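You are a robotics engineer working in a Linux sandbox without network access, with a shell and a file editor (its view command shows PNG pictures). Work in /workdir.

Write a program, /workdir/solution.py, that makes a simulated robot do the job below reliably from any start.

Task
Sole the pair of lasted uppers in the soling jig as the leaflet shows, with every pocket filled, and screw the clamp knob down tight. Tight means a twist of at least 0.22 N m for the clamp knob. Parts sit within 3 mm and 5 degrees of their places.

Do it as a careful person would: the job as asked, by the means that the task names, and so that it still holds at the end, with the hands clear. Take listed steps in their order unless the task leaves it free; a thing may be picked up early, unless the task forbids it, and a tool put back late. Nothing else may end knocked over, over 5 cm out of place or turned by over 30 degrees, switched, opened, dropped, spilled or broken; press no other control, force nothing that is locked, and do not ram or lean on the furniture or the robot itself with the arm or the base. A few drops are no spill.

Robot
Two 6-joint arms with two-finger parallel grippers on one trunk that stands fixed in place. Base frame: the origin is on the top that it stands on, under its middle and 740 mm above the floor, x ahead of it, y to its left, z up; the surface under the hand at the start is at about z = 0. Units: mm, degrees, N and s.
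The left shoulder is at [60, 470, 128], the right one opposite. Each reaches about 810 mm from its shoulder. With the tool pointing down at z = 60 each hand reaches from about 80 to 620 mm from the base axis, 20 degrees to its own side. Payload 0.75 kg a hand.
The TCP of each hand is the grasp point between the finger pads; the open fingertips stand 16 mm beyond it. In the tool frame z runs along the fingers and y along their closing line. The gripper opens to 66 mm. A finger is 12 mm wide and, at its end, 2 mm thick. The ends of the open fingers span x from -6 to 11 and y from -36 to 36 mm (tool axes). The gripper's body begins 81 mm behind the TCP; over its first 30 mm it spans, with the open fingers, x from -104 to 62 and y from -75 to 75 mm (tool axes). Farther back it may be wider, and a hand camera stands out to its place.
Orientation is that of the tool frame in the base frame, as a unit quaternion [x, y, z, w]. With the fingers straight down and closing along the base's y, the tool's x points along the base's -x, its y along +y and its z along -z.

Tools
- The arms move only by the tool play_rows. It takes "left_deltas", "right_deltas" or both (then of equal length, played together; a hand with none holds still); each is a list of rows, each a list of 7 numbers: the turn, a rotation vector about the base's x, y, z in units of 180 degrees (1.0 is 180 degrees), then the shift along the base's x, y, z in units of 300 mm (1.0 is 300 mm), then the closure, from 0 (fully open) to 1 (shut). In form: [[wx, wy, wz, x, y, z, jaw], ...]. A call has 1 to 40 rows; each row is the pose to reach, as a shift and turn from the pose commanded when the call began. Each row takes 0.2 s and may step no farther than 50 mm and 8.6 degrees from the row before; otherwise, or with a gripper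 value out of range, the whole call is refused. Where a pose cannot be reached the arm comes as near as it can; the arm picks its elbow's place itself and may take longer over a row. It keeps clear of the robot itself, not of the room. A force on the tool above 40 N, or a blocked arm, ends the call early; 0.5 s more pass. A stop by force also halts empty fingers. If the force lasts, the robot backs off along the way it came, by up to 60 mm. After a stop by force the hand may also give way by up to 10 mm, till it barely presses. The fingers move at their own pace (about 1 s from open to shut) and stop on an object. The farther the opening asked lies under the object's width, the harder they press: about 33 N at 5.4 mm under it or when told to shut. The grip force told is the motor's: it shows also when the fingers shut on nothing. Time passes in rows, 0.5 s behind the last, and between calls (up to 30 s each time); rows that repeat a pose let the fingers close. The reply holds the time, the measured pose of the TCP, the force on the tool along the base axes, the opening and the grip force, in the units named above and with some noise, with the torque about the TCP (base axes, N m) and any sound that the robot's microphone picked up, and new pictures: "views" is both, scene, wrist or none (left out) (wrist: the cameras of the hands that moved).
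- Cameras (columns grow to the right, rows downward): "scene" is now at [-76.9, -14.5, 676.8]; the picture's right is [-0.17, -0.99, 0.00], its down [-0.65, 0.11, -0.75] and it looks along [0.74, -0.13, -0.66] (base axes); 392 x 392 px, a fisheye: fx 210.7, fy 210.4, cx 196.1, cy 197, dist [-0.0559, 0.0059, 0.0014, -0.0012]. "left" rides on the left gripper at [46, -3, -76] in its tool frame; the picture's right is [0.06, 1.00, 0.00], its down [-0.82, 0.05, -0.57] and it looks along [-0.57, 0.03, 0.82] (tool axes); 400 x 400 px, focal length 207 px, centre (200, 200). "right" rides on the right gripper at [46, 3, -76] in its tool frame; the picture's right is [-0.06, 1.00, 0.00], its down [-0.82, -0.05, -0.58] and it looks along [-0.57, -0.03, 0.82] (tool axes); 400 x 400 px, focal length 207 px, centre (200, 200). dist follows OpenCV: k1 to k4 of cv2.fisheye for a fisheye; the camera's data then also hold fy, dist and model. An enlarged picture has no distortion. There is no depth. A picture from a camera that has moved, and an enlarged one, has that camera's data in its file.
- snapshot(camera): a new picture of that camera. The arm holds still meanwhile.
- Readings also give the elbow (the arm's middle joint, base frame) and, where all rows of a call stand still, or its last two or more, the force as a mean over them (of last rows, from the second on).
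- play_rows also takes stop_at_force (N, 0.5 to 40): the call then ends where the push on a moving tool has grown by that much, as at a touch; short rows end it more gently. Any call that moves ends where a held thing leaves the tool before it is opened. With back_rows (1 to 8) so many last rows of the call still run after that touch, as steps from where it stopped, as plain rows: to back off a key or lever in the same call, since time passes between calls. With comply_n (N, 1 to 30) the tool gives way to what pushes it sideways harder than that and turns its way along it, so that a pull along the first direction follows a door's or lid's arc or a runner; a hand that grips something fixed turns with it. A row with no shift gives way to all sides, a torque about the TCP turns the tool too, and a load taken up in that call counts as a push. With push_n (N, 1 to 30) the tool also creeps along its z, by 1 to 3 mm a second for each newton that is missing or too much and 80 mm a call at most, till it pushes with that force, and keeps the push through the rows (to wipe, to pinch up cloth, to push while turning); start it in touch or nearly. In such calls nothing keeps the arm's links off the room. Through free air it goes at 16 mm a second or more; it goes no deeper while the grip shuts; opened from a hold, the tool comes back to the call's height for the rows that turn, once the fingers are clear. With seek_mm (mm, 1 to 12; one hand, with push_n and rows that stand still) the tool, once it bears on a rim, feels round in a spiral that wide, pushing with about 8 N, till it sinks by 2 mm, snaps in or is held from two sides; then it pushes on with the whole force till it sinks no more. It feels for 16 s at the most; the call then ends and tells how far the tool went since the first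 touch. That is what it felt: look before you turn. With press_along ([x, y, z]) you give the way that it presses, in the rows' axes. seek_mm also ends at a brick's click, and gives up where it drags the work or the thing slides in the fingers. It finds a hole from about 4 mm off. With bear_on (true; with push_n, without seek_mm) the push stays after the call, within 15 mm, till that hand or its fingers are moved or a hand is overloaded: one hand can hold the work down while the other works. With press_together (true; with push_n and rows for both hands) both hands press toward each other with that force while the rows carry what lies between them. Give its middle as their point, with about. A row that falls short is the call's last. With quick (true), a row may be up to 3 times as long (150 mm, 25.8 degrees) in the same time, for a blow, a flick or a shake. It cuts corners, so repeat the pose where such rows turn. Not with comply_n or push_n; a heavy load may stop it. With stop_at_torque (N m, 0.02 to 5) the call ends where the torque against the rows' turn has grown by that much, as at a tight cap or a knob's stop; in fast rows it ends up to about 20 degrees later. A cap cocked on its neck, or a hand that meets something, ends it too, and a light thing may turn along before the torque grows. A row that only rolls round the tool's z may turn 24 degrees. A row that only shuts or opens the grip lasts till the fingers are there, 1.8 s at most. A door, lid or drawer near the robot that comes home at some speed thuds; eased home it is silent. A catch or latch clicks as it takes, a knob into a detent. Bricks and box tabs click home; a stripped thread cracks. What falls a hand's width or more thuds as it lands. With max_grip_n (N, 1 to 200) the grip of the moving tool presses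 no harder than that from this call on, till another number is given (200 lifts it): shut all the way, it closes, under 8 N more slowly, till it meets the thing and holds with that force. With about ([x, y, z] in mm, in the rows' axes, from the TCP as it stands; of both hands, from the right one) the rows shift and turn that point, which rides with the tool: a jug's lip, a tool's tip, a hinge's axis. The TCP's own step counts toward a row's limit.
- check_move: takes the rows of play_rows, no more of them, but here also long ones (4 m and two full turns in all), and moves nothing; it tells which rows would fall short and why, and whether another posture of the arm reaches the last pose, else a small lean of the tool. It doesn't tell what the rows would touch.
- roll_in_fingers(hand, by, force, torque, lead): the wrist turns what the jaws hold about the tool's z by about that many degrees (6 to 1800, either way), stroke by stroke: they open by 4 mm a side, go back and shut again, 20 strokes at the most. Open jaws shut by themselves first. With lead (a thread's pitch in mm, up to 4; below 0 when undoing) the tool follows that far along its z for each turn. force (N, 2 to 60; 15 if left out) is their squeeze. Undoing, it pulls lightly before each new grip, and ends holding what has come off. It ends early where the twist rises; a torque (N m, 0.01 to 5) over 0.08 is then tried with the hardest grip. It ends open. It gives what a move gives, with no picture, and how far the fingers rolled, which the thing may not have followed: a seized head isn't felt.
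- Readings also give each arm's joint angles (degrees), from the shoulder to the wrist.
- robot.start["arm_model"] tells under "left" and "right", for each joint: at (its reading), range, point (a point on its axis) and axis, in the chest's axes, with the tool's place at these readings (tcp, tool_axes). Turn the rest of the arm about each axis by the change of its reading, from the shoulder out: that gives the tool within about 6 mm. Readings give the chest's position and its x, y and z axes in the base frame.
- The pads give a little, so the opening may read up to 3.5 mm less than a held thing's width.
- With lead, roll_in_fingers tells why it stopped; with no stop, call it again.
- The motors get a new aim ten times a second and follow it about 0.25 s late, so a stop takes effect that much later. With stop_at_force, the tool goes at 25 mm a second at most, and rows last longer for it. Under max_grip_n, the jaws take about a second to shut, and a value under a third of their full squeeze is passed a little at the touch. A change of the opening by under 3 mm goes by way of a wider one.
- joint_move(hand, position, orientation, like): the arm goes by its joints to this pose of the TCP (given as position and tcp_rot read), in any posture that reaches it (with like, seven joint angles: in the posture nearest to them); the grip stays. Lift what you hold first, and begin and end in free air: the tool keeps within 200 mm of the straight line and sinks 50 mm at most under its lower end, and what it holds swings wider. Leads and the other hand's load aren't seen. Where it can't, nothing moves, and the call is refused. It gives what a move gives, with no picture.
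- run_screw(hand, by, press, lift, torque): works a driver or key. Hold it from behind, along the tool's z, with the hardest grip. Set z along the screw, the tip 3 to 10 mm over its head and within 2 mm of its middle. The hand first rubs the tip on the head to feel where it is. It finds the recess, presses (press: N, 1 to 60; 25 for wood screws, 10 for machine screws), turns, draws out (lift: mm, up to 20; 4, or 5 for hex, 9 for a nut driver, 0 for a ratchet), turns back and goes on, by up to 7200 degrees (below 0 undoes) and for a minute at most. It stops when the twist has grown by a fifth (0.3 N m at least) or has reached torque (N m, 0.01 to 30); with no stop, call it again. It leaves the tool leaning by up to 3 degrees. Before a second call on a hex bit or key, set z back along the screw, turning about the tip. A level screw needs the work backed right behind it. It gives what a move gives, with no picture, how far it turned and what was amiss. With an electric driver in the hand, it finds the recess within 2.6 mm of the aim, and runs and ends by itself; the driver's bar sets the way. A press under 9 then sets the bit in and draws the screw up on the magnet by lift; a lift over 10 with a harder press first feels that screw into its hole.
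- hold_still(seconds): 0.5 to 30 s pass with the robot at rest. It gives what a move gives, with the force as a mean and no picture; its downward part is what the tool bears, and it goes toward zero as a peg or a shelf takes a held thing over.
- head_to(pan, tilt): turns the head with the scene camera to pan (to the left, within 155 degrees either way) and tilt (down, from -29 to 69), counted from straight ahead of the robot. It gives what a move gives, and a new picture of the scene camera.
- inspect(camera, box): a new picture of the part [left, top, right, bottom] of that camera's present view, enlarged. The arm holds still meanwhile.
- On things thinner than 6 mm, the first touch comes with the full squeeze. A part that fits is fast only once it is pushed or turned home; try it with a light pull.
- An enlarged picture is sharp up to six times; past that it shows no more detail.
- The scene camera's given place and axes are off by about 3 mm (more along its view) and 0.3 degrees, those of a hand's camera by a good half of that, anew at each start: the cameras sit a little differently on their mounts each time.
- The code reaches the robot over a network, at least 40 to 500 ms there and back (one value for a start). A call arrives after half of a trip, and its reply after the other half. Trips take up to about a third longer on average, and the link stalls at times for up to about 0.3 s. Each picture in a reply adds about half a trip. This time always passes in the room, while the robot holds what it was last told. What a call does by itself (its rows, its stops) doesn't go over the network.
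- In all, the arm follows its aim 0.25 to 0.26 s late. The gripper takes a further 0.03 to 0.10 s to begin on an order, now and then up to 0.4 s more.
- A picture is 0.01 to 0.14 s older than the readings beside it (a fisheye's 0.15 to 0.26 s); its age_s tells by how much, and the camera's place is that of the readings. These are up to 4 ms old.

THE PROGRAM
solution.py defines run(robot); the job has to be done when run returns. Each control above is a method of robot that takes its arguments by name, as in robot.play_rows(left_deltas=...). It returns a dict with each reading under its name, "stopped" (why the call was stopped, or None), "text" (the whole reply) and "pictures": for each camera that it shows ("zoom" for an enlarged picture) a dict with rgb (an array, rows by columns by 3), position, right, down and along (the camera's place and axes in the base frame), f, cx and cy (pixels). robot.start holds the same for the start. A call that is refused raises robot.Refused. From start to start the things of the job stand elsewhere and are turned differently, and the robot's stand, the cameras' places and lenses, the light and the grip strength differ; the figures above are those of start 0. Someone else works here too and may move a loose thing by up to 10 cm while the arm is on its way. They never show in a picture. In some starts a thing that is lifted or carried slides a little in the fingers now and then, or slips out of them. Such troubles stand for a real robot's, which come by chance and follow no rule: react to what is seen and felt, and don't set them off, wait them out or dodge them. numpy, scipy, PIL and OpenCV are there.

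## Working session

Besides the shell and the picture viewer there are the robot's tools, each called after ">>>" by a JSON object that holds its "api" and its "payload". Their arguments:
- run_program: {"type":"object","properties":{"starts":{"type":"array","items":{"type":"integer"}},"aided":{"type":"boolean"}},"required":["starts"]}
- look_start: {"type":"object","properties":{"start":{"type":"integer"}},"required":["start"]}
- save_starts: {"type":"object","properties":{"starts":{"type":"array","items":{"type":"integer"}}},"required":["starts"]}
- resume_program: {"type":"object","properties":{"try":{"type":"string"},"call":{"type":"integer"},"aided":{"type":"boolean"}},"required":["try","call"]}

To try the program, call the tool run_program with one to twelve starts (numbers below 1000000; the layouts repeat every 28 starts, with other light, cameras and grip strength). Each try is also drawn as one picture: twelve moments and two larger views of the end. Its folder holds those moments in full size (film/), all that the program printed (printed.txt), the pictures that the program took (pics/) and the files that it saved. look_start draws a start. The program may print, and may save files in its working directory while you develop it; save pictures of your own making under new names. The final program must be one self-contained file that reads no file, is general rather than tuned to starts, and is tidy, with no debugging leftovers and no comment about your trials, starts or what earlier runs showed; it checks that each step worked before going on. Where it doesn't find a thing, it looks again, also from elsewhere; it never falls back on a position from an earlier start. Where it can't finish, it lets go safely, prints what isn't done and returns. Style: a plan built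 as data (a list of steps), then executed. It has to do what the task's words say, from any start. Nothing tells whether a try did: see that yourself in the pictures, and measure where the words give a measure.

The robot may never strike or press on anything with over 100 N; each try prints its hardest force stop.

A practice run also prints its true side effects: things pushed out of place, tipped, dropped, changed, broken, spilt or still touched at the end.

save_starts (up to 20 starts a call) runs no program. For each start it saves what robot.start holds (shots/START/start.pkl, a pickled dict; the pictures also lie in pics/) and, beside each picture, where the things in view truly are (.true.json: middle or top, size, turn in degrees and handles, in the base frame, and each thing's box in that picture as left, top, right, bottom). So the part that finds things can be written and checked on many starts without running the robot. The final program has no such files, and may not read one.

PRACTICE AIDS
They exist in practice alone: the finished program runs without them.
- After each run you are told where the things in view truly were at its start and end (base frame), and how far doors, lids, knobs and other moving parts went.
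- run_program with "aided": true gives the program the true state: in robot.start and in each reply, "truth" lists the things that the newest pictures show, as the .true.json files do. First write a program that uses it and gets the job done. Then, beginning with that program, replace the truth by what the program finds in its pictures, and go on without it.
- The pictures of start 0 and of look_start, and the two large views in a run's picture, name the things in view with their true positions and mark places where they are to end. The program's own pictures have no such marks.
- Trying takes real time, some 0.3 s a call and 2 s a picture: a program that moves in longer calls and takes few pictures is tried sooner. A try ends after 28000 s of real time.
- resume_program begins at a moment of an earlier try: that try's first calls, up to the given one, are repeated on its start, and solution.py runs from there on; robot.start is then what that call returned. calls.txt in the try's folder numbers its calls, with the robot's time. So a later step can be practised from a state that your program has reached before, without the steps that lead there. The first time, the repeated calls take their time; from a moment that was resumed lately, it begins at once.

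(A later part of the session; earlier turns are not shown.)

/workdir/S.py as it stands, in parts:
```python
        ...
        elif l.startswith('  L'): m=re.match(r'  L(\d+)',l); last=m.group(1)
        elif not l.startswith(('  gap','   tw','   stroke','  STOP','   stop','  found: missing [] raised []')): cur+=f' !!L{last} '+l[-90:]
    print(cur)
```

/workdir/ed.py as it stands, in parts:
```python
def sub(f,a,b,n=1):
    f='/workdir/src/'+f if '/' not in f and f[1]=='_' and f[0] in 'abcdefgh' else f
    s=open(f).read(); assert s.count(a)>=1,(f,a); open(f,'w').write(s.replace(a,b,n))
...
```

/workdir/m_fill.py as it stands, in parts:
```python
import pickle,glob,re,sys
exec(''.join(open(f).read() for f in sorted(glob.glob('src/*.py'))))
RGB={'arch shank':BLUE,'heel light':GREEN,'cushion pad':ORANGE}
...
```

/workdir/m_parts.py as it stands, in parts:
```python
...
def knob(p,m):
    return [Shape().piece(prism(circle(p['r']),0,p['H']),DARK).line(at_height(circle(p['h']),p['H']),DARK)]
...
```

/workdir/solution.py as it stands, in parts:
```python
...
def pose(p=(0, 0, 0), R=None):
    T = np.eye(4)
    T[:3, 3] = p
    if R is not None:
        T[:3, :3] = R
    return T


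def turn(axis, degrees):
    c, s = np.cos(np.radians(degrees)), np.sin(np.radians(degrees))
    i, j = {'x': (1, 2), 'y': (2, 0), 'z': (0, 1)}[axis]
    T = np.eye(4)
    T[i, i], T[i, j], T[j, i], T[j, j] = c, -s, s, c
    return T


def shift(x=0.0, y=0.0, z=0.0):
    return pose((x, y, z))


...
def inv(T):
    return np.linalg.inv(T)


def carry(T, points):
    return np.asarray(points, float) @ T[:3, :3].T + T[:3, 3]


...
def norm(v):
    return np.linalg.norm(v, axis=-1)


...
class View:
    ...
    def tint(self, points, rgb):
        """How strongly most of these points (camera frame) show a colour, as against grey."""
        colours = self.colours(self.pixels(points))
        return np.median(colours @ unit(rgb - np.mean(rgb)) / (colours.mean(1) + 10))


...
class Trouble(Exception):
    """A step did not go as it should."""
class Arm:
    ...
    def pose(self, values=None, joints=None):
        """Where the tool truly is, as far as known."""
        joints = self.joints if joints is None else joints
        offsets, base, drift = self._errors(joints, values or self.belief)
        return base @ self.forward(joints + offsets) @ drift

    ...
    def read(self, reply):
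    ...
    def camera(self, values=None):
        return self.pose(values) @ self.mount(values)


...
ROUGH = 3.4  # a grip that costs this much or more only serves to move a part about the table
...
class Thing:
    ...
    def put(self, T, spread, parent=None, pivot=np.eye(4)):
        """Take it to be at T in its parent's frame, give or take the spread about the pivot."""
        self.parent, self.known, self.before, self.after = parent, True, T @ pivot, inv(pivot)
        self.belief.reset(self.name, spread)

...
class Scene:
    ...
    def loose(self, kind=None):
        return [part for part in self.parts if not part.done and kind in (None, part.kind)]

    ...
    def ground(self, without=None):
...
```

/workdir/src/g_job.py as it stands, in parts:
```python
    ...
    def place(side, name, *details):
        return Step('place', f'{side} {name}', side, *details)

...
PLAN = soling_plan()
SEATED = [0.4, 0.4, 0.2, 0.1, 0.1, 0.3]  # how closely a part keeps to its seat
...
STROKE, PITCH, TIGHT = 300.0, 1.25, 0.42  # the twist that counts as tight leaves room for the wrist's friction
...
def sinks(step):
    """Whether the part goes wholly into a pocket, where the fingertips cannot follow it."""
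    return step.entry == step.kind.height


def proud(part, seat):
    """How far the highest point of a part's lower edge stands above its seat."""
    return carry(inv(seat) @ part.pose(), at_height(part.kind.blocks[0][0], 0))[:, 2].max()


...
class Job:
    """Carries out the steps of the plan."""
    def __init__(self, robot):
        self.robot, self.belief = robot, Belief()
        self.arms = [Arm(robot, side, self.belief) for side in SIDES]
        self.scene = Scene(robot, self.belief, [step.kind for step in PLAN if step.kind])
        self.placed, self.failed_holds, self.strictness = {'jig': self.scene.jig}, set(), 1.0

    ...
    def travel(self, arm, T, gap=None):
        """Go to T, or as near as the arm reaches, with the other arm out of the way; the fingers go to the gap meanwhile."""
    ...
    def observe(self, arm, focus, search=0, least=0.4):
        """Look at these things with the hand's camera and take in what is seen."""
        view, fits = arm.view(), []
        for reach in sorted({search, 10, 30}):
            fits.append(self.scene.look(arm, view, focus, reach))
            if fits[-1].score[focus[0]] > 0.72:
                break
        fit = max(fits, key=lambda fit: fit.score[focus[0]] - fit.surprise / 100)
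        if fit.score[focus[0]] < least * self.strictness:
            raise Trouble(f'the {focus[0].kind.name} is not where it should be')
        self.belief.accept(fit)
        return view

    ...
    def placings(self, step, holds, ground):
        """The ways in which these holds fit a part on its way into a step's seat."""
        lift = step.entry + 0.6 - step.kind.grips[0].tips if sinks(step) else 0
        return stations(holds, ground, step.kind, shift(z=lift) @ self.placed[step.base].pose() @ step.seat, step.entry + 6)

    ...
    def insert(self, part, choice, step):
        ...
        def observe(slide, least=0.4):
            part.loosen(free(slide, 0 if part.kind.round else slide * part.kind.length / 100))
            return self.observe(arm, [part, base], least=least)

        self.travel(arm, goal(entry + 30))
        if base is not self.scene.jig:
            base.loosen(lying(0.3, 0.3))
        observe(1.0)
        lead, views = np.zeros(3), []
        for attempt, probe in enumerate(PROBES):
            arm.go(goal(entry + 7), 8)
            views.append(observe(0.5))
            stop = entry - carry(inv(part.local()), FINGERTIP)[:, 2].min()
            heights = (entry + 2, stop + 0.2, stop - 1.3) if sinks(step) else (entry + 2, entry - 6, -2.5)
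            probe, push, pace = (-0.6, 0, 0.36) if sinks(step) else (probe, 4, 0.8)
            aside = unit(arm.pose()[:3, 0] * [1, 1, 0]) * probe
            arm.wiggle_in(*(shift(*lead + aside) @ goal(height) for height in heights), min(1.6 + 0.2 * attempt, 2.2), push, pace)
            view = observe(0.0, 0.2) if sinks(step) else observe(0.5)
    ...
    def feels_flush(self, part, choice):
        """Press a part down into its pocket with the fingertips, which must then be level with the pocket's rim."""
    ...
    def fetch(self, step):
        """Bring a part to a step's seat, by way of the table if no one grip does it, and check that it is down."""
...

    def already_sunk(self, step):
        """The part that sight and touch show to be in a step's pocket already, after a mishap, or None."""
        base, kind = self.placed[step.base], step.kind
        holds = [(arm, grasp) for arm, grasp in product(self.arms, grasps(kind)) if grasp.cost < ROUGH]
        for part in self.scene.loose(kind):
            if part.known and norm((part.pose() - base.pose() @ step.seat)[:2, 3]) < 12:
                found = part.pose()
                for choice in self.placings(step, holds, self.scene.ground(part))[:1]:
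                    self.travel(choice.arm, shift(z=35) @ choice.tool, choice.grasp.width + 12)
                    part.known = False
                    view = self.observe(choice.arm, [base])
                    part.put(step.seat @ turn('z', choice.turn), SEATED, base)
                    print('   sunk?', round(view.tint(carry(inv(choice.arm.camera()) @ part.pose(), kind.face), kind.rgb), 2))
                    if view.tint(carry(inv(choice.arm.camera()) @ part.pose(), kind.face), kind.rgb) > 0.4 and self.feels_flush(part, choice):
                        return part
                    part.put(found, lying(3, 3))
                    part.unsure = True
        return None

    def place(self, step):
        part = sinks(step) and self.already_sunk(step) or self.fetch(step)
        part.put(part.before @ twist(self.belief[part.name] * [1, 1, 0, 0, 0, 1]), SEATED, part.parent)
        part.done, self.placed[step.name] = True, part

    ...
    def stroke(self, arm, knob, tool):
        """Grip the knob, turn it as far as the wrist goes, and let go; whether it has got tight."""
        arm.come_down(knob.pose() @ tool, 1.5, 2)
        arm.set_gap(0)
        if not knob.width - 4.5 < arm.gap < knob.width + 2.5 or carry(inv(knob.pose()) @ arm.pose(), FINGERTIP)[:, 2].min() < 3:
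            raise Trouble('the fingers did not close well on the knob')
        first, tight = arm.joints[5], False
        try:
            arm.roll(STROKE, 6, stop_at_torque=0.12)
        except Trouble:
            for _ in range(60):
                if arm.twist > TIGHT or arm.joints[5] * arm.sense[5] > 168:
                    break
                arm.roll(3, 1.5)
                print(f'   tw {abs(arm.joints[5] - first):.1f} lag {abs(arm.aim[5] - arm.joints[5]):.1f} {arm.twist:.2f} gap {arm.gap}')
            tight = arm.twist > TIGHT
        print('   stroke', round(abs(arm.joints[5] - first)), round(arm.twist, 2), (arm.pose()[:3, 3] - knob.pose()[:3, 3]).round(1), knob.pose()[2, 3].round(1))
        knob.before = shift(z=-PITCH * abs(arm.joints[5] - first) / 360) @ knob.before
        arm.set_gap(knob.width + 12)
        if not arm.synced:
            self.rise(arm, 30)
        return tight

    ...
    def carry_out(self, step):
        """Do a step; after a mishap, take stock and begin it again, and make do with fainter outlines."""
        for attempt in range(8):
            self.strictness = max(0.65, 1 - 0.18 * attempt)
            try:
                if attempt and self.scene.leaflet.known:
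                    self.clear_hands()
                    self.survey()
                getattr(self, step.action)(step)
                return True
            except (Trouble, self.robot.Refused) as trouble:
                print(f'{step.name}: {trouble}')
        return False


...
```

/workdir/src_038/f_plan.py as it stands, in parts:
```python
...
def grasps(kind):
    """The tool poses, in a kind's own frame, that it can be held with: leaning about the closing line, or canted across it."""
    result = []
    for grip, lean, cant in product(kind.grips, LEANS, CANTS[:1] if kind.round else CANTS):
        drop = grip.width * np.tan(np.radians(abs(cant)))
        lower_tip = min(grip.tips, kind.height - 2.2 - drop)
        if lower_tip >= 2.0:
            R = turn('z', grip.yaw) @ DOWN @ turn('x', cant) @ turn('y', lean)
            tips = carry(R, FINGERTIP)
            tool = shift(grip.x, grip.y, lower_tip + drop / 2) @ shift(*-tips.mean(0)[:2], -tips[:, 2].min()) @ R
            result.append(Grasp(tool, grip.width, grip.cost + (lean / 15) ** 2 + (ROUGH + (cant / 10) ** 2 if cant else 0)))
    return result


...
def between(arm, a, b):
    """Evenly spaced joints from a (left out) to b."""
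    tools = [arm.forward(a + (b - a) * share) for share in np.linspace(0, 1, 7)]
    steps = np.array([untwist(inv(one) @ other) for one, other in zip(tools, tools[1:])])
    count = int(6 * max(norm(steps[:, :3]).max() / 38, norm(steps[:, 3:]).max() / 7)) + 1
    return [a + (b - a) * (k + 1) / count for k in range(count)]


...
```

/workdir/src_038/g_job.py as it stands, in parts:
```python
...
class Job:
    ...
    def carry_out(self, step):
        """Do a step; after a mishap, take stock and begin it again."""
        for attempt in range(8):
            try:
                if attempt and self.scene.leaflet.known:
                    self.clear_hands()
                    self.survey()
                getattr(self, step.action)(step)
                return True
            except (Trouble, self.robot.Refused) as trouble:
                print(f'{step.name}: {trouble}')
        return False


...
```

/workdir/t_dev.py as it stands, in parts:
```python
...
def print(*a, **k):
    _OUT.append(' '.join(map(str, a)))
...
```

```bash
cd /workdir; cp -r src src_040; cat > _e1.py <<'E'
from ed import *
sub('f_plan.py','''        lower_tip = min(grip.tips, kind.height - 2.2 - drop)
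        if lower_tip >= 2.0:''','''        lower_tip = min(grip.tips, kind.height - (3.7 if cant else 2.2) - drop)
        if lower_tip >= 0.5:''')
between('g_job.py','    def already_sunk(self, step):','    def place(self, step):','''    def already_sunk(self, step):
        """The part that sight and touch show to have gone into a step's pocket in a mishap, or None."""
        base, kind = self.placed[step.base], step.kind
        part = min(self.scene.loose(kind), key=lambda part: (
            (not part.unsure, norm((part.pose() - base.pose() @ step.seat)[:2, 3])) if part.known else (False, 100)))
        holds = [(arm, grasp) for arm, grasp in product(self.arms, grasps(kind)) if grasp.cost < ROUGH]
        for choice in self.placings(step, holds, self.scene.ground(part))[:1]:
            self.travel(choice.arm, shift(z=35) @ choice.tool, choice.grasp.width + 12)
            view = self.observe(choice.arm, [base], least=0.3)
            print('   sunk?', round(view.tint(carry(inv(choice.arm.camera()) @ base.pose() @ step.seat, kind.face), kind.rgb), 2))
            if view.tint(carry(inv(choice.arm.camera()) @ base.pose() @ step.seat, kind.face), kind.rgb) > 0.4:
                part.put(step.seat @ turn('z', choice.turn), SEATED, base)
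                part.unsure = True
                if self.feels_flush(part, choice):
                    return part
        return None

''')
sub('g_job.py','''        part = sinks(step) and self.already_sunk(step) or self.fetch(step)
''','''        part = (self.already_sunk(step) if self.mishaps and sinks(step) else None) or self.fetch(step)
''')
sub('g_job.py','''self.placed, self.failed_holds, self.strictness = {'jig': self.scene.jig}, set(), 1.0''','''self.placed, self.failed_holds, self.mishaps = {'jig': self.scene.jig}, set(), 0''')
sub('g_job.py','''        """Look at these things with the hand's camera and take in what is seen."""''','''        """Look at these things with the hand's camera and take in what is seen; after mishaps, fainter outlines will do."""''')
sub('g_job.py','''least * self.strictness:''','''least * max(0.65, 1 - 0.18 * self.mishaps):''')
sub('g_job.py','''        """Do a step; after a mishap, take stock and begin it again, and make do with fainter outlines."""
        for attempt in range(8):
            self.strictness = max(0.65, 1 - 0.18 * attempt)
            try:
                if attempt and self.scene.leaflet.known:''','''        """Do a step; after a mishap, take stock and begin it again."""
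        for mishaps in range(8):
            self.mishaps = mishaps
            try:
                if mishaps and self.scene.leaflet.known:''')
sub('g_job.py','''                if arm.twist > TIGHT or arm.joints[5] * arm.sense[5] > 168:''','''                if arm.twist > TIGHT or arm.joints[5] * arm.sense[5] > 168 or arm.gap < knob.width - 4.5:''')
sub('g_job.py','''            tight = arm.twist > TIGHT
''','''            tight = arm.twist > TIGHT and arm.gap >= knob.width - 4.5
''')
sub('g_job.py','''def proud(part, seat):''','''def ideal(name):
    """Where the part of a step belongs, in the jig's frame."""
    step = next((step for step in PLAN if step.name == name), None)
    return ideal(step.base) @ step.seat if step else np.eye(4)


def proud(part, seat):''')
sub('g_job.py','''        lead, views = np.zeros(3), []
''','''        astray = (base.pose() @ seat - self.scene.jig.pose() @ ideal(step.name))[:3, 3] * [1, 1, 0]
        lead, views = astray * (0.0 if sinks(step) else -0.5), []  # a large part draws the sole back toward the middle of its play
        print('   astray', astray.round(1))
''')
E
python _e1.py
cat > x_stage.py <<'E'
_TODO = {'right heel light': 'lost', 'press bar': 'askew'}
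_old_insert = Job.insert
def _insert(self, part, choice, step):
    mode = _TODO.pop(step.name, None)
    if mode == 'askew':
        return _old_insert(self, part, choice, step._replace(seat=step.seat @ turn('z', 7)))
    _old_insert(self, part, choice, step)
    if mode == 'lost':
        part.known = False; part.parent = None
        raise Trouble('test: lost in the pocket')
Job.insert = _insert
E
cat > mk.py <<'E'
import sys,glob,re
# mk.py [extra file | python statement]... -> solution.py from src/*.py ; without t_dev.py the indented debug prints are dropped
s=''.join(open(f).read() for f in sorted(glob.glob('src/*.py')))
if 't_dev.py' not in sys.argv: s=re.sub(r"(?m)^ +print\(f?'  .*\n",'',s)
import base64
for e in sys.argv[1:]: s+='\nRESUME='+repr(base64.b64encode(open(e,'rb').read()))+'\n' if e.endswith('.pkl') else '\n\n'+(open(e).read() if e.endswith('.py') else e+'\n')
open('solution.py','w').write(s); compile(s,'solution.py','exec'); print(len(s.splitlines()),'lines')
E
python mk.py; grep -n "print" solution.py; python -m pyflakes solution.py 2>&1 | head; python mk.py t_dev.py x_stage.py
sed -i "s/('  gap','   tw'/('   astray','   bar','  wrench','  gap','   tw'/" S.py
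```

```text
1955 lines
1944:                print(f'{step.name}: {trouble}')
1952:            print('Not done:', ', '.join(step.name for step in PLAN[number:-1]))
python3.13: No module named pyflakes
2084 lines
```

>>> {"api": "run_program", "payload": {"starts": [61,63,64,65,66,67,68,70,71,73,74,75]}}

```text
start 61: the program ran to its end; ended at 1933 s after 596 calls; force stops 0; side effects: none; picture: runs/041_start61/film.png
truly, at the start (base frame, mm): left outsole middle [432.0, 189.0, 5.0], turned 2.0 degrees; left midsole middle [448.0, 334.0, 11.0], turned -3.0 degrees; lasted left upper middle [502.0, 467.0, 41.0], turned 148.0 degrees; cushion pad middle [273.0, -79.0, 5.0], turned 105.0 degrees; cushion pad middle [296.0, 247.0, 5.0], turned 27.0 degrees; cushion pad middle [321.0, 157.0, 5.0], turned -59.0 degrees; heel light middle [266.0, 137.0, 5.0], turned 117.0 degrees; arch shank middle [352.0, 399.0, 5.0], turned 174.0 degrees; press cap middle [267.0, 345.0, 9.0], turned 155.0 degrees; right outsole middle [412.0, -210.0, 5.0], turned -178.0 degrees; right midsole middle [574.0, -318.0, 11.0], turned 17.0 degrees; lasted right upper middle [423.0, -505.0, 41.0], turned -45.0 degrees; cushion pad middle [251.0, -137.0, 5.0], turned 81.0 degrees; cushion pad middle [224.0, -242.0, 5.0], turned -35.0 degrees; heel light middle [179.0, -344.0, 5.0], turned 28.0 degrees; press cap middle [155.0, -60.0, 9.0], turned -33.0 degrees
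truly, at the end (base frame, mm): left midsole middle [412.0, 40.0, 27.0], turned 0.0 degrees; lasted left upper middle [411.0, 40.0, 73.0], turned 0.0 degrees; press cap middle [368.0, 41.0, 116.0], turned 0.0 degrees; right outsole middle [413.0, -81.0, 16.0], turned 0.0 degrees; right midsole middle [413.0, -80.0, 27.0], turned 0.0 degrees; lasted right upper middle [413.0, -80.0, 73.0], turned 0.0 degrees; press cap middle [370.0, -82.0, 115.0], turned -179.0 degrees; press bar middle [369.0, -20.0, 131.0], turned -89.0 degrees; clamp knob middle [369.0, -20.0, 146.0], turned -64.0 degrees
right heel light: test: lost in the pocket
left inner pad: the cushion pad is not where it should be
tightening: the bar had turned
END calls 596 t 1932.6 real 3522

start 63: the program ran to its end; ended at 1618 s after 621 calls; force stops 0; side effects: none; picture: runs/041_start63/film.png
truly, at the start (base frame, mm): left outsole middle [328.0, 239.0, 5.0], turned 172.0 degrees; left midsole middle [397.0, 326.0, 11.0], turned 0.0 degrees; lasted left upper middle [497.0, 429.0, 41.0], turned 18.0 degrees; cushion pad middle [210.0, 105.0, 5.0], turned 90.0 degrees; cushion pad middle [286.0, 346.0, 5.0], turned 100.0 degrees; cushion pad middle [203.0, -27.0, 5.0], turned -103.0 degrees; heel light middle [335.0, 522.0, 5.0], turned 79.0 degrees; arch shank middle [131.0, 188.0, 5.0], turned -92.0 degrees; press cap middle [148.0, 302.0, 9.0], turned -154.0 degrees; right outsole middle [367.0, -195.0, 5.0], turned -2.0 degrees; right midsole middle [390.0, -280.0, 11.0], turned -2.0 degrees; lasted right upper middle [204.0, -416.0, 41.0], turned 158.0 degrees; cushion pad middle [258.0, -258.0, 5.0], turned 48.0 degrees; cushion pad middle [325.0, -120.0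, 5.0], turned -119.0 degrees; heel light middle [364.0, -385.0, 5.0], turned -163.0 degrees; press cap middle [221.0, -172.0, 9.0], turned -164.0 degrees
truly, at the end (base frame, mm): left outsole middle [362.0, 90.0, 16.0], turned 0.0 degrees; left midsole middle [362.0, 90.0, 27.0], turned 0.0 degrees; lasted left upper middle [362.0, 90.0, 73.0], turned 0.0 degrees; press cap middle [318.0, 91.0, 115.0], turned 180.0 degrees; right outsole middle [363.0, -30.0, 16.0], turned 0.0 degrees; right midsole middle [362.0, -30.0, 27.0], turned 0.0 degrees; lasted right upper middle [362.0, -29.0, 73.0], turned 0.0 degrees; press cap middle [319.0, -30.0, 116.0], turned 0.0 degrees; press bar middle [318.0, 30.0, 131.0], turned 91.0 degrees; clamp knob middle [319.0, 30.0, 145.0], turned 80.0 degrees; left cavity frame middle [388.0, -789.0, 14.0], turned -90.0 degrees
right heel light: test: lost in the pocket
right upper: the move ended early: stopped in row 10 (right hand): the held thing left the tool; the commanded pose is now the measured one
right upper: the lasted right upper is not down in its place
tightening: the bar had turned
END calls 621 t 1618.4 real 3229

start 64: the program ran to its end; ended at 1827 s after 582 calls; force stops 0; side effects: none; picture: runs/041_start64/film.png
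truly, at the start (base frame, mm): left outsole middle [427.0, 170.0, 5.0], turned 1.0 degrees; left midsole middle [550.0, 259.0, 11.0], turned -2.0 degrees; lasted left upper middle [478.0, 364.0, 41.0], turned -11.0 degrees; cushion pad middle [218.0, 266.0, 5.0], turned 71.0 degrees; cushion pad middle [294.0, 477.0, 5.0], turned 60.0 degrees; heel light middle [398.0, 445.0, 5.0], turned -96.0 degrees; arch shank middle [134.0, 279.0, 5.0], turned -172.0 degrees; press cap middle [156.0, 83.0, 9.0], turned -51.0 degrees; right outsole middle [432.0, -242.0, 5.0], turned -5.0 degrees; right midsole middle [511.0, -452.0, 11.0], turned -90.0 degrees; lasted right upper middle [274.0, -463.0, 41.0], turned -66.0 degrees; cushion pad middle [237.0, -160.0, 5.0], turned -33.0 degrees; cushion pad middle [207.0, -261.0, 5.0], turned 78.0 degrees; cushion pad middle [283.0, -194.0, 5.0], turned 123.0 degrees; arch shank middle [263.0, -85.0, 5.0], turned -27.0 degrees; press cap middle [262.0, 115.0, 9.0], turned 176.0 degrees
truly, at the end (base frame, mm): left midsole middle [412.0, 40.0, 27.0], turned 0.0 degrees; lasted left upper middle [411.0, 39.0, 73.0], turned 0.0 degrees; press cap middle [368.0, -80.0, 115.0], turned -179.0 degrees; right outsole middle [412.0, -80.0, 16.0], turned 0.0 degrees; right midsole middle [412.0, -80.0, 27.0], turned 0.0 degrees; lasted right upper middle [412.0, -80.0, 73.0], turned 0.0 degrees; press cap middle [368.0, 41.0, 116.0], turned 180.0 degrees; press bar middle [369.0, -20.0, 131.0], turned -89.0 degrees; clamp knob middle [368.0, -20.0, 146.0], turned 127.0 degrees
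right heel light: test: lost in the pocket
right heel light: no grip fitted the heel light where it lay
tightening: the bar had turned
END calls 582 t 1826.4 real 3439

start 65: the program ran to its end; ended at 758 s after 1389 calls; force stops 0; side effects: none; picture: runs/041_start65/film.png
truly, at the start (base frame, mm): left outsole middle [441.0, 173.0, 5.0], turned 7.0 degrees; left midsole middle [447.0, 291.0, 11.0], turned 0.0 degrees; lasted left upper middle [480.0, 486.0, 41.0], turned 172.0 degrees; cushion pad middle [585.0, 256.0, 5.0], turned -87.0 degrees; cushion pad middle [250.0, 56.0, 5.0], turned 102.0 degrees; cushion pad middle [241.0, 125.0, 5.0], turned 23.0 degrees; heel light middle [181.0, 334.0, 5.0], turned -146.0 degrees; press cap middle [112.0, 167.0, 9.0], turned -66.0 degrees; right outsole middle [449.0, -197.0, 5.0], turned 3.0 degrees; right midsole middle [486.0, -371.0, 11.0], turned 89.0 degrees; lasted right upper middle [288.0, -469.0, 41.0], turned -57.0 degrees; cushion pad middle [452.0, -259.0, 5.0], turned -180.0 degrees; cushion pad middle [229.0, -270.0, 5.0], turned 179.0 degrees; heel light middle [347.0, -323.0, 5.0], turned -93.0 degrees; press cap middle [295.0, -302.0, 9.0], turned 98.0 degrees; press bar middle [612.0, -370.0, 6.0], turned -105.0 degrees
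truly, at the end (base frame, mm): left midsole middle [411.0, 40.0, 27.0], turned 0.0 degrees; lasted left upper middle [480.0, 486.0, 41.0], turned 172.0 degrees; cushion pad middle [585.0, 256.0, 5.0], turned -87.0 degrees; cushion pad middle [241.0, 125.0, 5.0], turned 23.0 degrees; heel light middle [143.0, 384.0, 5.0], turned -148.0 degrees; press cap middle [112.0, 167.0, 9.0], turned -66.0 degrees; right midsole middle [411.0, -81.0, 27.0], turned -1.0 degrees; lasted right upper middle [288.0, -469.0, 41.0], turned -57.0 degrees; cushion pad middle [229.0, -270.0, 5.0], turned 179.0 degrees; heel light middle [347.0, -323.0, 5.0], turned -93.0 degrees; press cap middle [295.0, -302.0, 9.0], turned 98.0 degrees; press bar middle [612.0, -370.0, 6.0], turned -105.0 degrees; clamp knob middle [258.0, -136.0, 9.0], turned 174.0 degrees
t should be
left heel light: the heel light is not where it should be
left heel light: no grip fitted the heel light where it lay
left heel light: no grip fitted the heel light where it lay
left heel light: the heel light is not where it should be
left heel light: no grip fitted the heel light where it lay
left heel light: no grip fitted the heel light where it lay
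left heel light: the heel light is not where it should be
Not done: left heel light, right heel light, left heel pad, left outer pad, left inner pad, right heel pad, right outer pad, right inner pad, left upper, right upper, left cap, right cap, press bar, clamp knob, tightening, checking the clamp
END calls 1389 t 758.1 real 1454

start 66: the program ran to its end; ended at 1796 s after 686 calls; force stops 0; side effects: none; picture: runs/041_start66/film.png
truly, at the start (base frame, mm): left outsole middle [343.0, 159.0, 5.0], turned 1.0 degrees; left midsole middle [266.0, 308.0, 11.0], turned 180.0 degrees; lasted left upper middle [411.0, 448.0, 41.0], turned 68.0 degrees; cushion pad middle [227.0, 436.0, 5.0], turned -9.0 degrees; heel light middle [193.0, 42.0, 5.0], turned -170.0 degrees; arch shank middle [136.0, 299.0, 5.0], turned -134.0 degrees; press cap middle [157.0, 188.0, 9.0], turned -144.0 degrees; right outsole middle [292.0, -214.0, 5.0], turned 171.0 degrees; right midsole middle [556.0, -373.0, 11.0], turned 71.0 degrees; lasted right upper middle [277.0, -498.0, 41.0], turned -86.0 degrees; cushion pad middle [247.0, -381.0, 5.0], turned 90.0 degrees; heel light middle [457.0, -277.0, 5.0], turned -84.0 degrees; arch shank middle [109.0, -357.0, 5.0], turned 91.0 degrees; press cap middle [53.0, -327.0, 9.0], turned -147.0 degrees; press bar middle [398.0, -447.0, 6.0], turned 109.0 degrees; clamp knob middle [138.0, 116.0, 9.0], turned -62.0 degrees
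truly, at the end (base frame, mm): left outsole middle [312.0, 41.0, 16.0], turned 0.0 degrees; left midsole middle [312.0, 40.0, 27.0], turned 0.0 degrees; lasted left upper middle [312.0, 40.0, 73.0], turned 1.0 degrees; press cap middle [269.0, 40.0, 116.0], turned -180.0 degrees; right outsole middle [313.0, -80.0, 16.0], turned 0.0 degrees; right midsole middle [313.0, -80.0, 27.0], turned 0.0 degrees; lasted right upper middle [312.0, -80.0, 73.0], turned -1.0 degrees; press cap middle [269.0, -81.0, 115.0], turned 180.0 degrees; press bar middle [269.0, -20.0, 131.0], turned -89.0 degrees; clamp knob middle [268.0, -20.0, 146.0], turned 171.0 degrees; left cavity frame middle [338.0, -839.0, 14.0], turned -90.0 degrees
right heel light: test: lost in the pocket
right upper: the lasted right upper is not where it should be
tightening: the bar had turned
END calls 686 t 1796.0 real 3488

start 67: the program ran to its end; ended at 1967 s after 665 calls; force stops 0; side effects: none; picture: runs/041_start67/film.png
truly, at the start (base frame, mm): left outsole middle [396.0, 86.0, 5.0], turned 180.0 degrees; left midsole middle [494.0, 204.0, 11.0], turned 168.0 degrees; lasted left upper middle [287.0, 230.0, 41.0], turned -100.0 degrees; cushion pad middle [302.0, 428.0, 5.0], turned -166.0 degrees; heel light middle [233.0, -27.0, 5.0], turned 132.0 degrees; arch shank middle [81.0, 201.0, 5.0], turned 92.0 degrees; press cap middle [52.0, 107.0, 9.0], turned 26.0 degrees; right outsole middle [381.0, -243.0, 5.0], turned 1.0 degrees; right midsole middle [354.0, -344.0, 11.0], turned 4.0 degrees; lasted right upper middle [459.0, -521.0, 41.0], turned 108.0 degrees; cushion pad middle [257.0, -407.0, 5.0], turned 5.0 degrees; cushion pad middle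 [237.0, -292.0, 5.0], turned -72.0 degrees; cushion pad middle [165.0, -201.0, 5.0], turned -39.0 degrees; heel light middle [25.0, -305.0, 5.0], turned -88.0 degrees; arch shank middle [48.0, -199.0, 5.0], turned 139.0 degrees; press cap middle [260.0, -475.0, 9.0], turned 24.0 degrees
truly, at the end (base frame, mm): left outsole middle [363.0, -10.0, 16.0], turned 0.0 degrees; left midsole middle [362.0, -10.0, 27.0], turned 0.0 degrees; lasted left upper middle [363.0, -11.0, 73.0], turned 0.0 degrees; press cap middle [319.0, -10.0, 116.0], turned 0.0 degrees; right outsole middle [363.0, -130.0, 16.0], turned 0.0 degrees; right midsole middle [363.0, -130.0, 27.0], turned 0.0 degrees; lasted right upper middle [362.0, -130.0, 73.0], turned -1.0 degrees; press bar middle [319.0, -70.0, 131.0], turned -89.0 degrees; clamp knob middle [319.0, -70.0, 146.0], turned 54.0 degrees
left arch shank: the arch shank is not where it should be
right heel light: test: lost in the pocket
left inner pad: the cushion pad has swung in the fingers
tightening: the bar had turned
END calls 665 t 1966.8 real 3668

start 68: the program ran to its end; ended at 1650 s after 558 calls; force stops 0; side effects: none; picture: runs/041_start68/film.png
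truly, at the start (base frame, mm): left outsole middle [422.0, 166.0, 5.0], turned -6.0 degrees; left midsole middle [162.0, 279.0, 11.0], turned -90.0 degrees; lasted left upper middle [498.0, 326.0, 41.0], turned 57.0 degrees; cushion pad middle [332.0, 255.0, 5.0], turned 36.0 degrees; cushion pad middle [374.0, 353.0, 5.0], turned 122.0 degrees; cushion pad middle [243.0, 29.0, 5.0], turned 176.0 degrees; heel light middle [395.0, 245.0, 5.0], turned 160.0 degrees; arch shank middle [292.0, 192.0, 5.0], turned -127.0 degrees; press cap middle [246.0, 263.0, 9.0], turned 107.0 degrees; right outsole middle [399.0, -200.0, 5.0], turned 3.0 degrees; right midsole middle [415.0, -298.0, 11.0], turned -7.0 degrees; lasted right upper middle [342.0, -488.0, 41.0], turned 76.0 degrees; cushion pad middle [306.0, -373.0, 5.0], turned 123.0 degrees; cushion pad middle [215.0, -343.0, 5.0], turned -29.0 degrees; heel light middle [272.0, -203.0, 5.0], turned 178.0 degrees; arch shank middle [497.0, -389.0, 5.0], turned 149.0 degrees
truly, at the end (base frame, mm): left midsole middle [413.0, 40.0, 27.0], turned 0.0 degrees; lasted left upper middle [412.0, 39.0, 73.0], turned 0.0 degrees; press cap middle [369.0, 41.0, 116.0], turned 1.0 degrees; right outsole middle [412.0, -80.0, 16.0], turned 0.0 degrees; right midsole middle [413.0, -80.0, 27.0], turned 0.0 degrees; lasted right upper middle [412.0, -80.0, 73.0], turned 0.0 degrees; press cap middle [369.0, -80.0, 115.0], turned 1.0 degrees; press bar middle [369.0, -20.0, 131.0], turned -88.0 degrees; clamp knob middle [368.0, -20.0, 146.0], turned 166.0 degrees
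right heel light: test: lost in the pocket
press bar: the press bar is not where it should be
tightening: the bar had turned
END calls 558 t 1650.3 real 3280

start 70: the program ran to its end; ended at 1915 s after 655 calls; force stops 0; side effects: none; picture: runs/041_start70/film.png
truly, at the start (base frame, mm): left outsole middle [264.0, 153.0, 5.0], turned 167.0 degrees; left midsole middle [471.0, 277.0, 11.0], turned -21.0 degrees; lasted left upper middle [203.0, 326.0, 41.0], turned 179.0 degrees; cushion pad middle [273.0, 48.0, 5.0], turned 29.0 degrees; cushion pad middle [312.0, 468.0, 5.0], turned 56.0 degrees; cushion pad middle [313.0, 236.0, 5.0], turned 140.0 degrees; heel light middle [140.0, 180.0, 5.0], turned -89.0 degrees; arch shank middle [396.0, 185.0, 5.0], turned -175.0 degrees; press cap middle [324.0, 351.0, 9.0], turned 104.0 degrees; right outsole middle [344.0, -217.0, 5.0], turned -1.0 degrees; right midsole middle [418.0, -313.0, 11.0], turned -1.0 degrees; lasted right upper middle [183.0, -316.0, 41.0], turned 158.0 degrees; cushion pad middle [551.0, -258.0, 5.0], turned -165.0 degrees; cushion pad middle [412.0, -157.0, 5.0], turned 29.0 degrees; arch shank middle [213.0, -418.0, 5.0], turned 24.0 degrees; press cap middle [162.0, -224.0, 9.0], turned -18.0 degrees
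truly, at the end (base frame, mm): left midsole middle [413.0, 40.0, 27.0], turned 0.0 degrees; lasted left upper middle [413.0, 40.0, 73.0], turned 0.0 degrees; press cap middle [369.0, 41.0, 116.0], turned 0.0 degrees; right outsole middle [413.0, -80.0, 16.0], turned 0.0 degrees; right midsole middle [413.0, -80.0, 27.0], turned 0.0 degrees; lasted right upper middle [413.0, -79.0, 73.0], turned -1.0 degrees; press bar middle [369.0, -20.0, 131.0], turned -88.0 degrees; clamp knob middle [369.0, -20.0, 146.0], turned 79.0 degrees
left midsole: the left midsole is not where it should be
left midsole: the move ended early: stopped in row 7 (left hand): the held thing left the tool; the commanded pose is now the measured one
right heel light: test: lost in the pocket
right upper: the move ended early: stopped in row 2 (right hand): the held thing left the tool; the commanded pose is now the measured one
tightening: the bar had turned
END calls 655 t 1914.6 real 3570

start 71: the program ran to its end; ended at 1743 s after 562 calls; force stops 0; side effects: none; picture: runs/041_start71/film.png
truly, at the start (base frame, mm): left outsole middle [380.0, 157.0, 5.0], turned 2.0 degrees; left midsole middle [538.0, 305.0, 11.0], turned 163.0 degrees; lasted left upper middle [385.0, 470.0, 41.0], turned 130.0 degrees; cushion pad middle [314.0, -172.0, 5.0], turned -25.0 degrees; cushion pad middle [292.0, 223.0, 5.0], turned 5.0 degrees; heel light middle [243.0, -61.0, 5.0], turned 40.0 degrees; arch shank middle [199.0, 214.0, 5.0], turned 107.0 degrees; press cap middle [359.0, 258.0, 9.0], turned -123.0 degrees; right outsole middle [437.0, -214.0, 5.0], turned 0.0 degrees; right midsole middle [425.0, -305.0, 11.0], turned -4.0 degrees; lasted right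 upper middle [461.0, -445.0, 41.0], turned 127.0 degrees; cushion pad middle [297.0, -330.0, 5.0], turned -136.0 degrees; cushion pad middle [328.0, -468.0, 5.0], turned -120.0 degrees; heel light middle [168.0, -266.0, 5.0], turned 80.0 degrees; arch shank middle [284.0, -399.0, 5.0], turned 89.0 degrees; press cap middle [198.0, -334.0, 9.0], turned -51.0 degrees
truly, at the end (base frame, mm): left midsole middle [412.0, 40.0, 27.0], turned 0.0 degrees; lasted left upper middle [411.0, 39.0, 73.0], turned 0.0 degrees; press cap middle [368.0, 41.0, 115.0], turned 0.0 degrees; right outsole middle [412.0, -81.0, 16.0], turned 0.0 degrees; right midsole middle [413.0, -80.0, 27.0], turned 0.0 degrees; lasted right upper middle [412.0, -80.0, 73.0], turned 0.0 degrees; press cap middle [368.0, -82.0, 116.0], turned 0.0 degrees; press bar middle [368.0, -19.0, 130.0], turned 90.0 degrees; clamp knob middle [369.0, -20.0, 145.0], turned -35.0 degrees
right heel light: test: lost in the pocket
tightening: the bar had turned
END calls 562 t 1743.1 real 3372

start 73: the program ran to its end; ended at 1984 s after 606 calls; force stops 0; side effects: none; picture: runs/041_start73/film.png
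truly, at the start (base frame, mm): left outsole middle [387.0, 224.0, 5.0], turned 0.0 degrees; left midsole middle [322.0, 319.0, 11.0], turned -177.0 degrees; lasted left upper middle [578.0, 414.0, 41.0], turned 81.0 degrees; cushion pad middle [219.0, 218.0, 5.0], turned -57.0 degrees; cushion pad middle [358.0, 405.0, 5.0], turned -102.0 degrees; heel light middle [345.0, 450.0, 5.0], turned 117.0 degrees; arch shank middle [259.0, 423.0, 5.0], turned 121.0 degrees; press cap middle [95.0, 299.0, 9.0], turned -17.0 degrees; right outsole middle [304.0, -432.0, 5.0], turned 150.0 degrees; right midsole middle [336.0, -223.0, 11.0], turned 9.0 degrees; lasted right upper middle [580.0, -304.0, 41.0], turned -18.0 degrees; cushion pad middle [215.0, -242.0, 5.0], turned -23.0 degrees; cushion pad middle [224.0, 29.0, 5.0], turned -65.0 degrees; heel light middle [188.0, -103.0, 5.0], turned 145.0 degrees; arch shank middle [98.0, -319.0, 5.0], turned -113.0 degrees; press cap middle [102.0, -175.0, 9.0], turned -178.0 degrees
truly, at the end (base frame, mm): left outsole middle [363.0, 90.0, 16.0], turned 0.0 degrees; left midsole middle [363.0, 90.0, 27.0], turned 0.0 degrees; lasted left upper middle [363.0, 89.0, 73.0], turned 0.0 degrees; press cap middle [320.0, 90.0, 116.0], turned 0.0 degrees; right midsole middle [363.0, -31.0, 27.0], turned 0.0 degrees; lasted right upper middle [362.0, -31.0, 73.0], turned 0.0 degrees; press cap middle [318.0, -32.0, 115.0], turned 1.0 degrees; press bar middle [319.0, 30.0, 131.0], turned -89.0 degrees; clamp knob middle [318.0, 30.0, 146.0], turned 141.0 degrees; left cavity frame middle [388.0, -789.0, 14.0], turned -90.0 degrees
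right heel light: test: lost in the pocket
clamp knob: the clamp knob is not where it should be
tightening: the bar had turned
END calls 606 t 1983.8 real 3751

start 74: the program ran to its end; ended at 1557 s after 533 calls; force stops 0; side effects: none; picture: runs/041_start74/film.png
truly, at the start (base frame, mm): left outsole middle [448.0, 156.0, 5.0], turned -6.0 degrees; left midsole middle [437.0, 323.0, 11.0], turned -29.0 degrees; lasted left upper middle [633.0, 426.0, 41.0], turned 37.0 degrees; cushion pad middle [250.0, -103.0, 5.0], turned 89.0 degrees; cushion pad middle [252.0, 267.0, 5.0], turned -116.0 degrees; heel light middle [219.0, 456.0, 5.0], turned -35.0 degrees; arch shank middle [281.0, 227.0, 5.0], turned 0.0 degrees; press cap middle [184.0, 181.0, 9.0], turned 154.0 degrees; right outsole middle [436.0, -219.0, 5.0], turned 2.0 degrees; right midsole middle [164.0, -276.0, 11.0], turned -73.0 degrees; lasted right upper middle [415.0, -370.0, 41.0], turned 168.0 degrees; cushion pad middle [203.0, -80.0, 5.0], turned 157.0 degrees; cushion pad middle [320.0, -294.0, 5.0], turned 28.0 degrees; heel light middle [559.0, -274.0, 5.0], turned 116.0 degrees; press cap middle [213.0, 7.0, 9.0], turned 9.0 degrees; press bar middle [528.0, -499.0, 6.0], turned 13.0 degrees
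truly, at the end (base frame, mm): left midsole middle [412.0, 40.0, 27.0], turned 0.0 degrees; lasted left upper middle [411.0, 40.0, 73.0], turned 0.0 degrees; press cap middle [368.0, 40.0, 116.0], turned 0.0 degrees; right outsole middle [413.0, -80.0, 16.0], turned 0.0 degrees; right midsole middle [413.0, -80.0, 27.0], turned 0.0 degrees; lasted right upper middle [413.0, -79.0, 73.0], turned 0.0 degrees; press cap middle [369.0, -80.0, 115.0], turned 1.0 degrees; press bar middle [369.0, -19.0, 131.0], turned -88.0 degrees; clamp knob middle [369.0, -20.0, 146.0], turned 1.0 degrees
right heel light: test: lost in the pocket
tightening: the bar had turned
END calls 533 t 1557.2 real 2982

start 75: the program ran to its end; ended at 1870 s after 617 calls; force stops 0; side effects: none; picture: runs/041_start75/film.png
truly, at the start (base frame, mm): left outsole middle [451.0, 165.0, 5.0], turned -7.0 degrees; left midsole middle [617.0, 295.0, 11.0], turned 20.0 degrees; lasted left upper middle [443.0, 443.0, 41.0], turned 98.0 degrees; cushion pad middle [303.0, 169.0, 5.0], turned -71.0 degrees; cushion pad middle [172.0, 68.0, 5.0], turned 0.0 degrees; heel light middle [236.0, -1.0, 5.0], turned 30.0 degrees; arch shank middle [340.0, 466.0, 5.0], turned -133.0 degrees; press cap middle [93.0, 179.0, 9.0], turned 110.0 degrees; right outsole middle [436.0, -216.0, 5.0], turned 0.0 degrees; right midsole middle [660.0, -447.0, 11.0], turned 74.0 degrees; lasted right upper middle [447.0, -321.0, 41.0], turned 8.0 degrees; cushion pad middle [435.0, -154.0, 5.0], turned 133.0 degrees; cushion pad middle [207.0, -259.0, 5.0], turned 52.0 degrees; arch shank middle [367.0, -157.0, 5.0], turned -17.0 degrees; press cap middle [258.0, -322.0, 9.0],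 turned -101.0 degrees; press bar middle [507.0, -523.0, 6.0], turned -131.0 degrees
truly, at the end (base frame, mm): left outsole middle [413.0, 40.0, 16.0], turned 0.0 degrees; left midsole middle [412.0, 40.0, 27.0], turned 0.0 degrees; lasted left upper middle [412.0, 39.0, 73.0], turned 0.0 degrees; press cap middle [368.0, 40.0, 116.0], turned 0.0 degrees; right outsole middle [413.0, -81.0, 16.0], turned 0.0 degrees; right midsole middle [413.0, -80.0, 27.0], turned 0.0 degrees; lasted right upper middle [412.0, -80.0, 73.0], turned 0.0 degrees; press cap middle [369.0, -81.0, 115.0], turned 1.0 degrees; press bar middle [369.0, -20.0, 131.0], turned -89.0 degrees; clamp knob middle [368.0, -20.0, 146.0], turned -22.0 degrees
right arch shank: the fingers did not close on the arch shank
right arch shank: the arch shank has swung in the fingers
right heel light: test: lost in the pocket
tightening: the bar had turned
END calls 617 t 1870.2 real 3531
```

```bash
cd /workdir; grep -n "== left heel light" -A100 runs/041_start65/out.txt | cut -c1-190 | head -90
```

```text
101:== left heel light call 142 t 311
102-  choice heel light 6 [181. 337.] left cost 3.9 w 18 lean 12 
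103-  L55 eel light 6:0.73/56 sur 1.1 arm [-0.2 -0.2  0.3] own [-1.5 -0.7  0.   0.  -0.   0.3]
104-  L56 eel light 6:0.01/82 sur 0.0 arm [0. 0. 0.] own [-0. -0.  0.  0. -0. -0.]
105-  L57 eel light 6:0.01/82 sur 0.0 arm [0. 0. 0.] own [-0. -0.  0.  0. -0. -0.]
106-  L58 eel light 6:0.01/82 sur 0.0 arm [ 0. -0.  0.] own [-0. -0.  0.  0. -0. -0.]
107-left heel light: the heel light is not where it should be
108-  found: missing [] raised []
109:== left heel light call 157 t 327
110-  L59 t midsole 2:0.77/337 sur 3.9 arm [ 0.1 -0.8 -0.4] own [-0.2  0.   0.   0.  -0.1 -0. ]
111-   sunk? -0.02
112-  L60 eel light 6:0.23/54 sur 3.3 arm [-0.7  0.5 -0. ] own [-10.    5.   -5.5  -1.5  -3.7  -0.1]
113-  L61 eel light 6:0.24/52 sur 3.0 arm [-0.3  0.8 -0. ] own [-10.4   2.1  -4.3  -0.8  -3.3   0.3]
114-  L62 eel light 6:0.21/50 sur 3.3 arm [0.6 1.7 0.1] own [-11.4  -4.6  -0.9   1.6  -1.6   0.4]
115-  found: missing ['heel light 6'] raised []
116-  L63 search
117-left heel light: the heel light is not where it should be
118-  found: missing [] raised []
119:== left heel light call 173 t 365
120-  L64 t midsole 2:0.78/313 sur 3.9 arm [-0.2 -0.6 -0.3] own [-0.1  0.   0.   0.  -0.   0. ]
121-   sunk? -0.02
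122-  examined heel light 6 [142.3 387.3   0. ] 33 tilt 0.0 [1.   1.   0.1  0.05 0.05 1.  ]
123-  L65 eel light 7:0.90/52 sur 1.2 arm [-0.1  0.1 -0.1] own [ 0.9  0.  -0.3  0.  -0.6  0.5]
124-  L66 eel light 7:0.46/52 sur 2.1 arm [0.  0.5 0.1] own [-0.2  0.1 -0.8  0.8  3.1 -0.4]
125-  L67 eel light 7:0.46/52 sur 2.1 arm [0.  0.5 0.1] own [-0.2  0.1 -0.8  0.8  3.1 -0.4]
126-  L68 eel light 7:0.46/52 sur 2.1 arm [0.  0.5 0.1] own [-0.2  0.1 -0.8  0.8  3.1 -0.4]
127-  L69 eel light 7:0.88/50 sur 2.1 arm [ 0.5 -0.5 -0.1] own [ 0.  -0.   1.1 -0.1 -0.5  0.2]
128-  examined heel light 7 [ 347.7 -319.2    0. ] 87 tilt 0.0 [1.   1.   0.1  0.05 0.05 1.  ]
129-left heel light: no grip fitted the heel light where it lay
130-  found: missing [] raised []
131:== left heel light call 476 t 450
132-  L70 t midsole 2:0.55/380 sur 5.7 arm [ 1.2  0.8 -0.6] own [-0.1  0.1 -0.2 -0.  -0.   0.1]
133-  L71 t midsole 2:0.55/380 sur 5.7 arm [ 1.1  0.8 -0.6] own [-0.1  0.1 -0.2 -0.  -0.   0.1]
134-  L72 t midsole 2:0.55/380 sur 5.7 arm [ 1.1  0.8 -0.6] own [-0.1  0.1 -0.2 -0.  -0.   0.1]
135-   sunk? -0.02
136-left heel light: no grip fitted the heel light where it lay
137-  found: missing [] raised []
138:== left heel light call 772 t 520
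139-  L73 t midsole 2:0.56/395 sur 2.4 arm [-0.1  0.  -0.1] own [-0.1  0.1 -0.  -0.  -0.   0.1]
140-  L74 t midsole 2:0.56/395 sur 2.4 arm [-0.1  0.  -0.1] own [-0.1  0.  -0.  -0.  -0.   0.1]
141-  L75 t midsole 2:0.56/395 sur 2.4 arm [-0.1  0.  -0.1] own [-0.1  0.  -0.  -0.  -0.   0.1]
142-   sunk? -0.02
143-  L76 eel light 6:0.20/52 sur 1.0 arm [ 0.2 -0.1  0.1] own [ 2.7  2.4 -0.2 -0.9  1.  -0.1]
144-  L77 eel light 6:0.20/52 sur 1.0 arm [ 0.2 -0.1  0.1] own [ 2.7  2.4 -0.1 -0.8  1.   0. ]
145-  L78 eel light 6:0.20/52 sur 1.0 arm [ 0.2 -0.1  0.1] own [ 2.7  2.4 -0.1 -0.8  1.   0. ]
146-  found: missing ['heel light 6'] raised []
147-  L79 search
148-left heel light: the heel light is not where it should be
149-  found: missing [] raised []
150:== left heel light call 789 t 564
151-  L80 t midsole 2:0.58/383 sur 4.3 arm [ 1.   0.8 -0.6] own [-0.1  0.  -0.  -0.  -0.   0. ]
152-  L81 t midsole 2:0.58/383 sur 4.4 arm [ 1.   0.8 -0.6] own [-0.1  0.  -0.  -0.  -0.   0. ]
153-  L82 t midsole 2:0.58/383 sur 4.4 arm [ 1.   0.8 -0.6] own [-0.1  0.  -0.  -0.  -0.   0. ]
154-   sunk? -0.02
155-  L83 eel light 7:0.91/52 sur 0.9 arm [0.  0.2 0. ] own [ 0.3 -0.  -0.2  0.4 -0.2  1.1]
156-  L84 eel light 7:0.46/52 sur 1.6 arm [0.1 0.2 0.2] own [-0.2  0.  -0.7  0.5  2.9 -0.5]
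157-  L85 eel light 7:0.46/52 sur 1.6 arm [0.1 0.2 0.2] own [-0.2  0.  -0.7  0.5  2.9 -0.5]
158-  L86 eel light 7:0.46/52 sur 1.6 arm [0.1 0.2 0.2] own [-0.2  0.  -0.7  0.5  2.9 -0.5]
159-  L87 eel light 7:0.88/50 sur 1.6 arm [ 0.3 -0.1 -0.2] own [ 0.1  0.1  1.1  0.2 -0.6  0.2]
160-  examined heel light 7 [ 347.9 -319.4    0. ] 87 tilt 0.0 [1.   1.   0.1  0.05 0.05 1.  ]
161-left heel light: no grip fitted the heel light where it lay
162-  found: missing [] raised []
163:== left heel light call 1091 t 649
164-  L88 t midsole 2:0.86/366 sur 2.8 arm [ 0.  -0.3  0.6] own [-0.1  0.  -0.   0.   0.   0. ]
165-   sunk? -0.02
166-left heel light: no grip fitted the heel light where it lay
167-  found: missing [] raised []
168:== left heel light call 1379 t 714
169-  L89 t midsole 2:0.62/373 sur 3.4 arm [ 0.7  0.8 -0.3] own [-0.  0. -0. -0. -0.  0.]
170-  L90 t midsole 2:0.62/373 sur 3.4 arm [ 0.7  0.8 -0.3] own [-0.  0. -0. -0. -0.  0.]
171-  L91 t midsole 2:0.62/373 sur 3.4 arm [ 0.7  0.8 -0.3] own [-0.  0. -0. -0. -0.  0.]
172-   sunk? -0.02
173-  L92 eel light 6:0.25/52 sur 0.5 arm [-0.1 -0.1  0. ] own [-1.8 -0.1 -0.2  0.1 -0.7  0.1]
174-  L93 eel light 6:0.25/52 sur 0.5 arm [-0.2 -0.1  0. ] own [-1.8 -1.  -0.1  0.3 -0.7  0. ]
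175-  L94 eel light 6:0.25/54 sur 0.5 arm [-0.2 -0.1  0. ] own [-1.8 -0.7 -0.2  0.2 -0.7  0. ]
176-  found: missing ['heel light 6'] raised []
177-  L95 search
178-left heel light: the heel light is not where it should be
179-Not done: left heel light, right heel light, left heel pad, left outer pad, left inner pad, right heel pad, right outer pad, right inner pad, left upper, right upper, left cap, right cap
180-END calls 1389 t 758.1 real 1454
```

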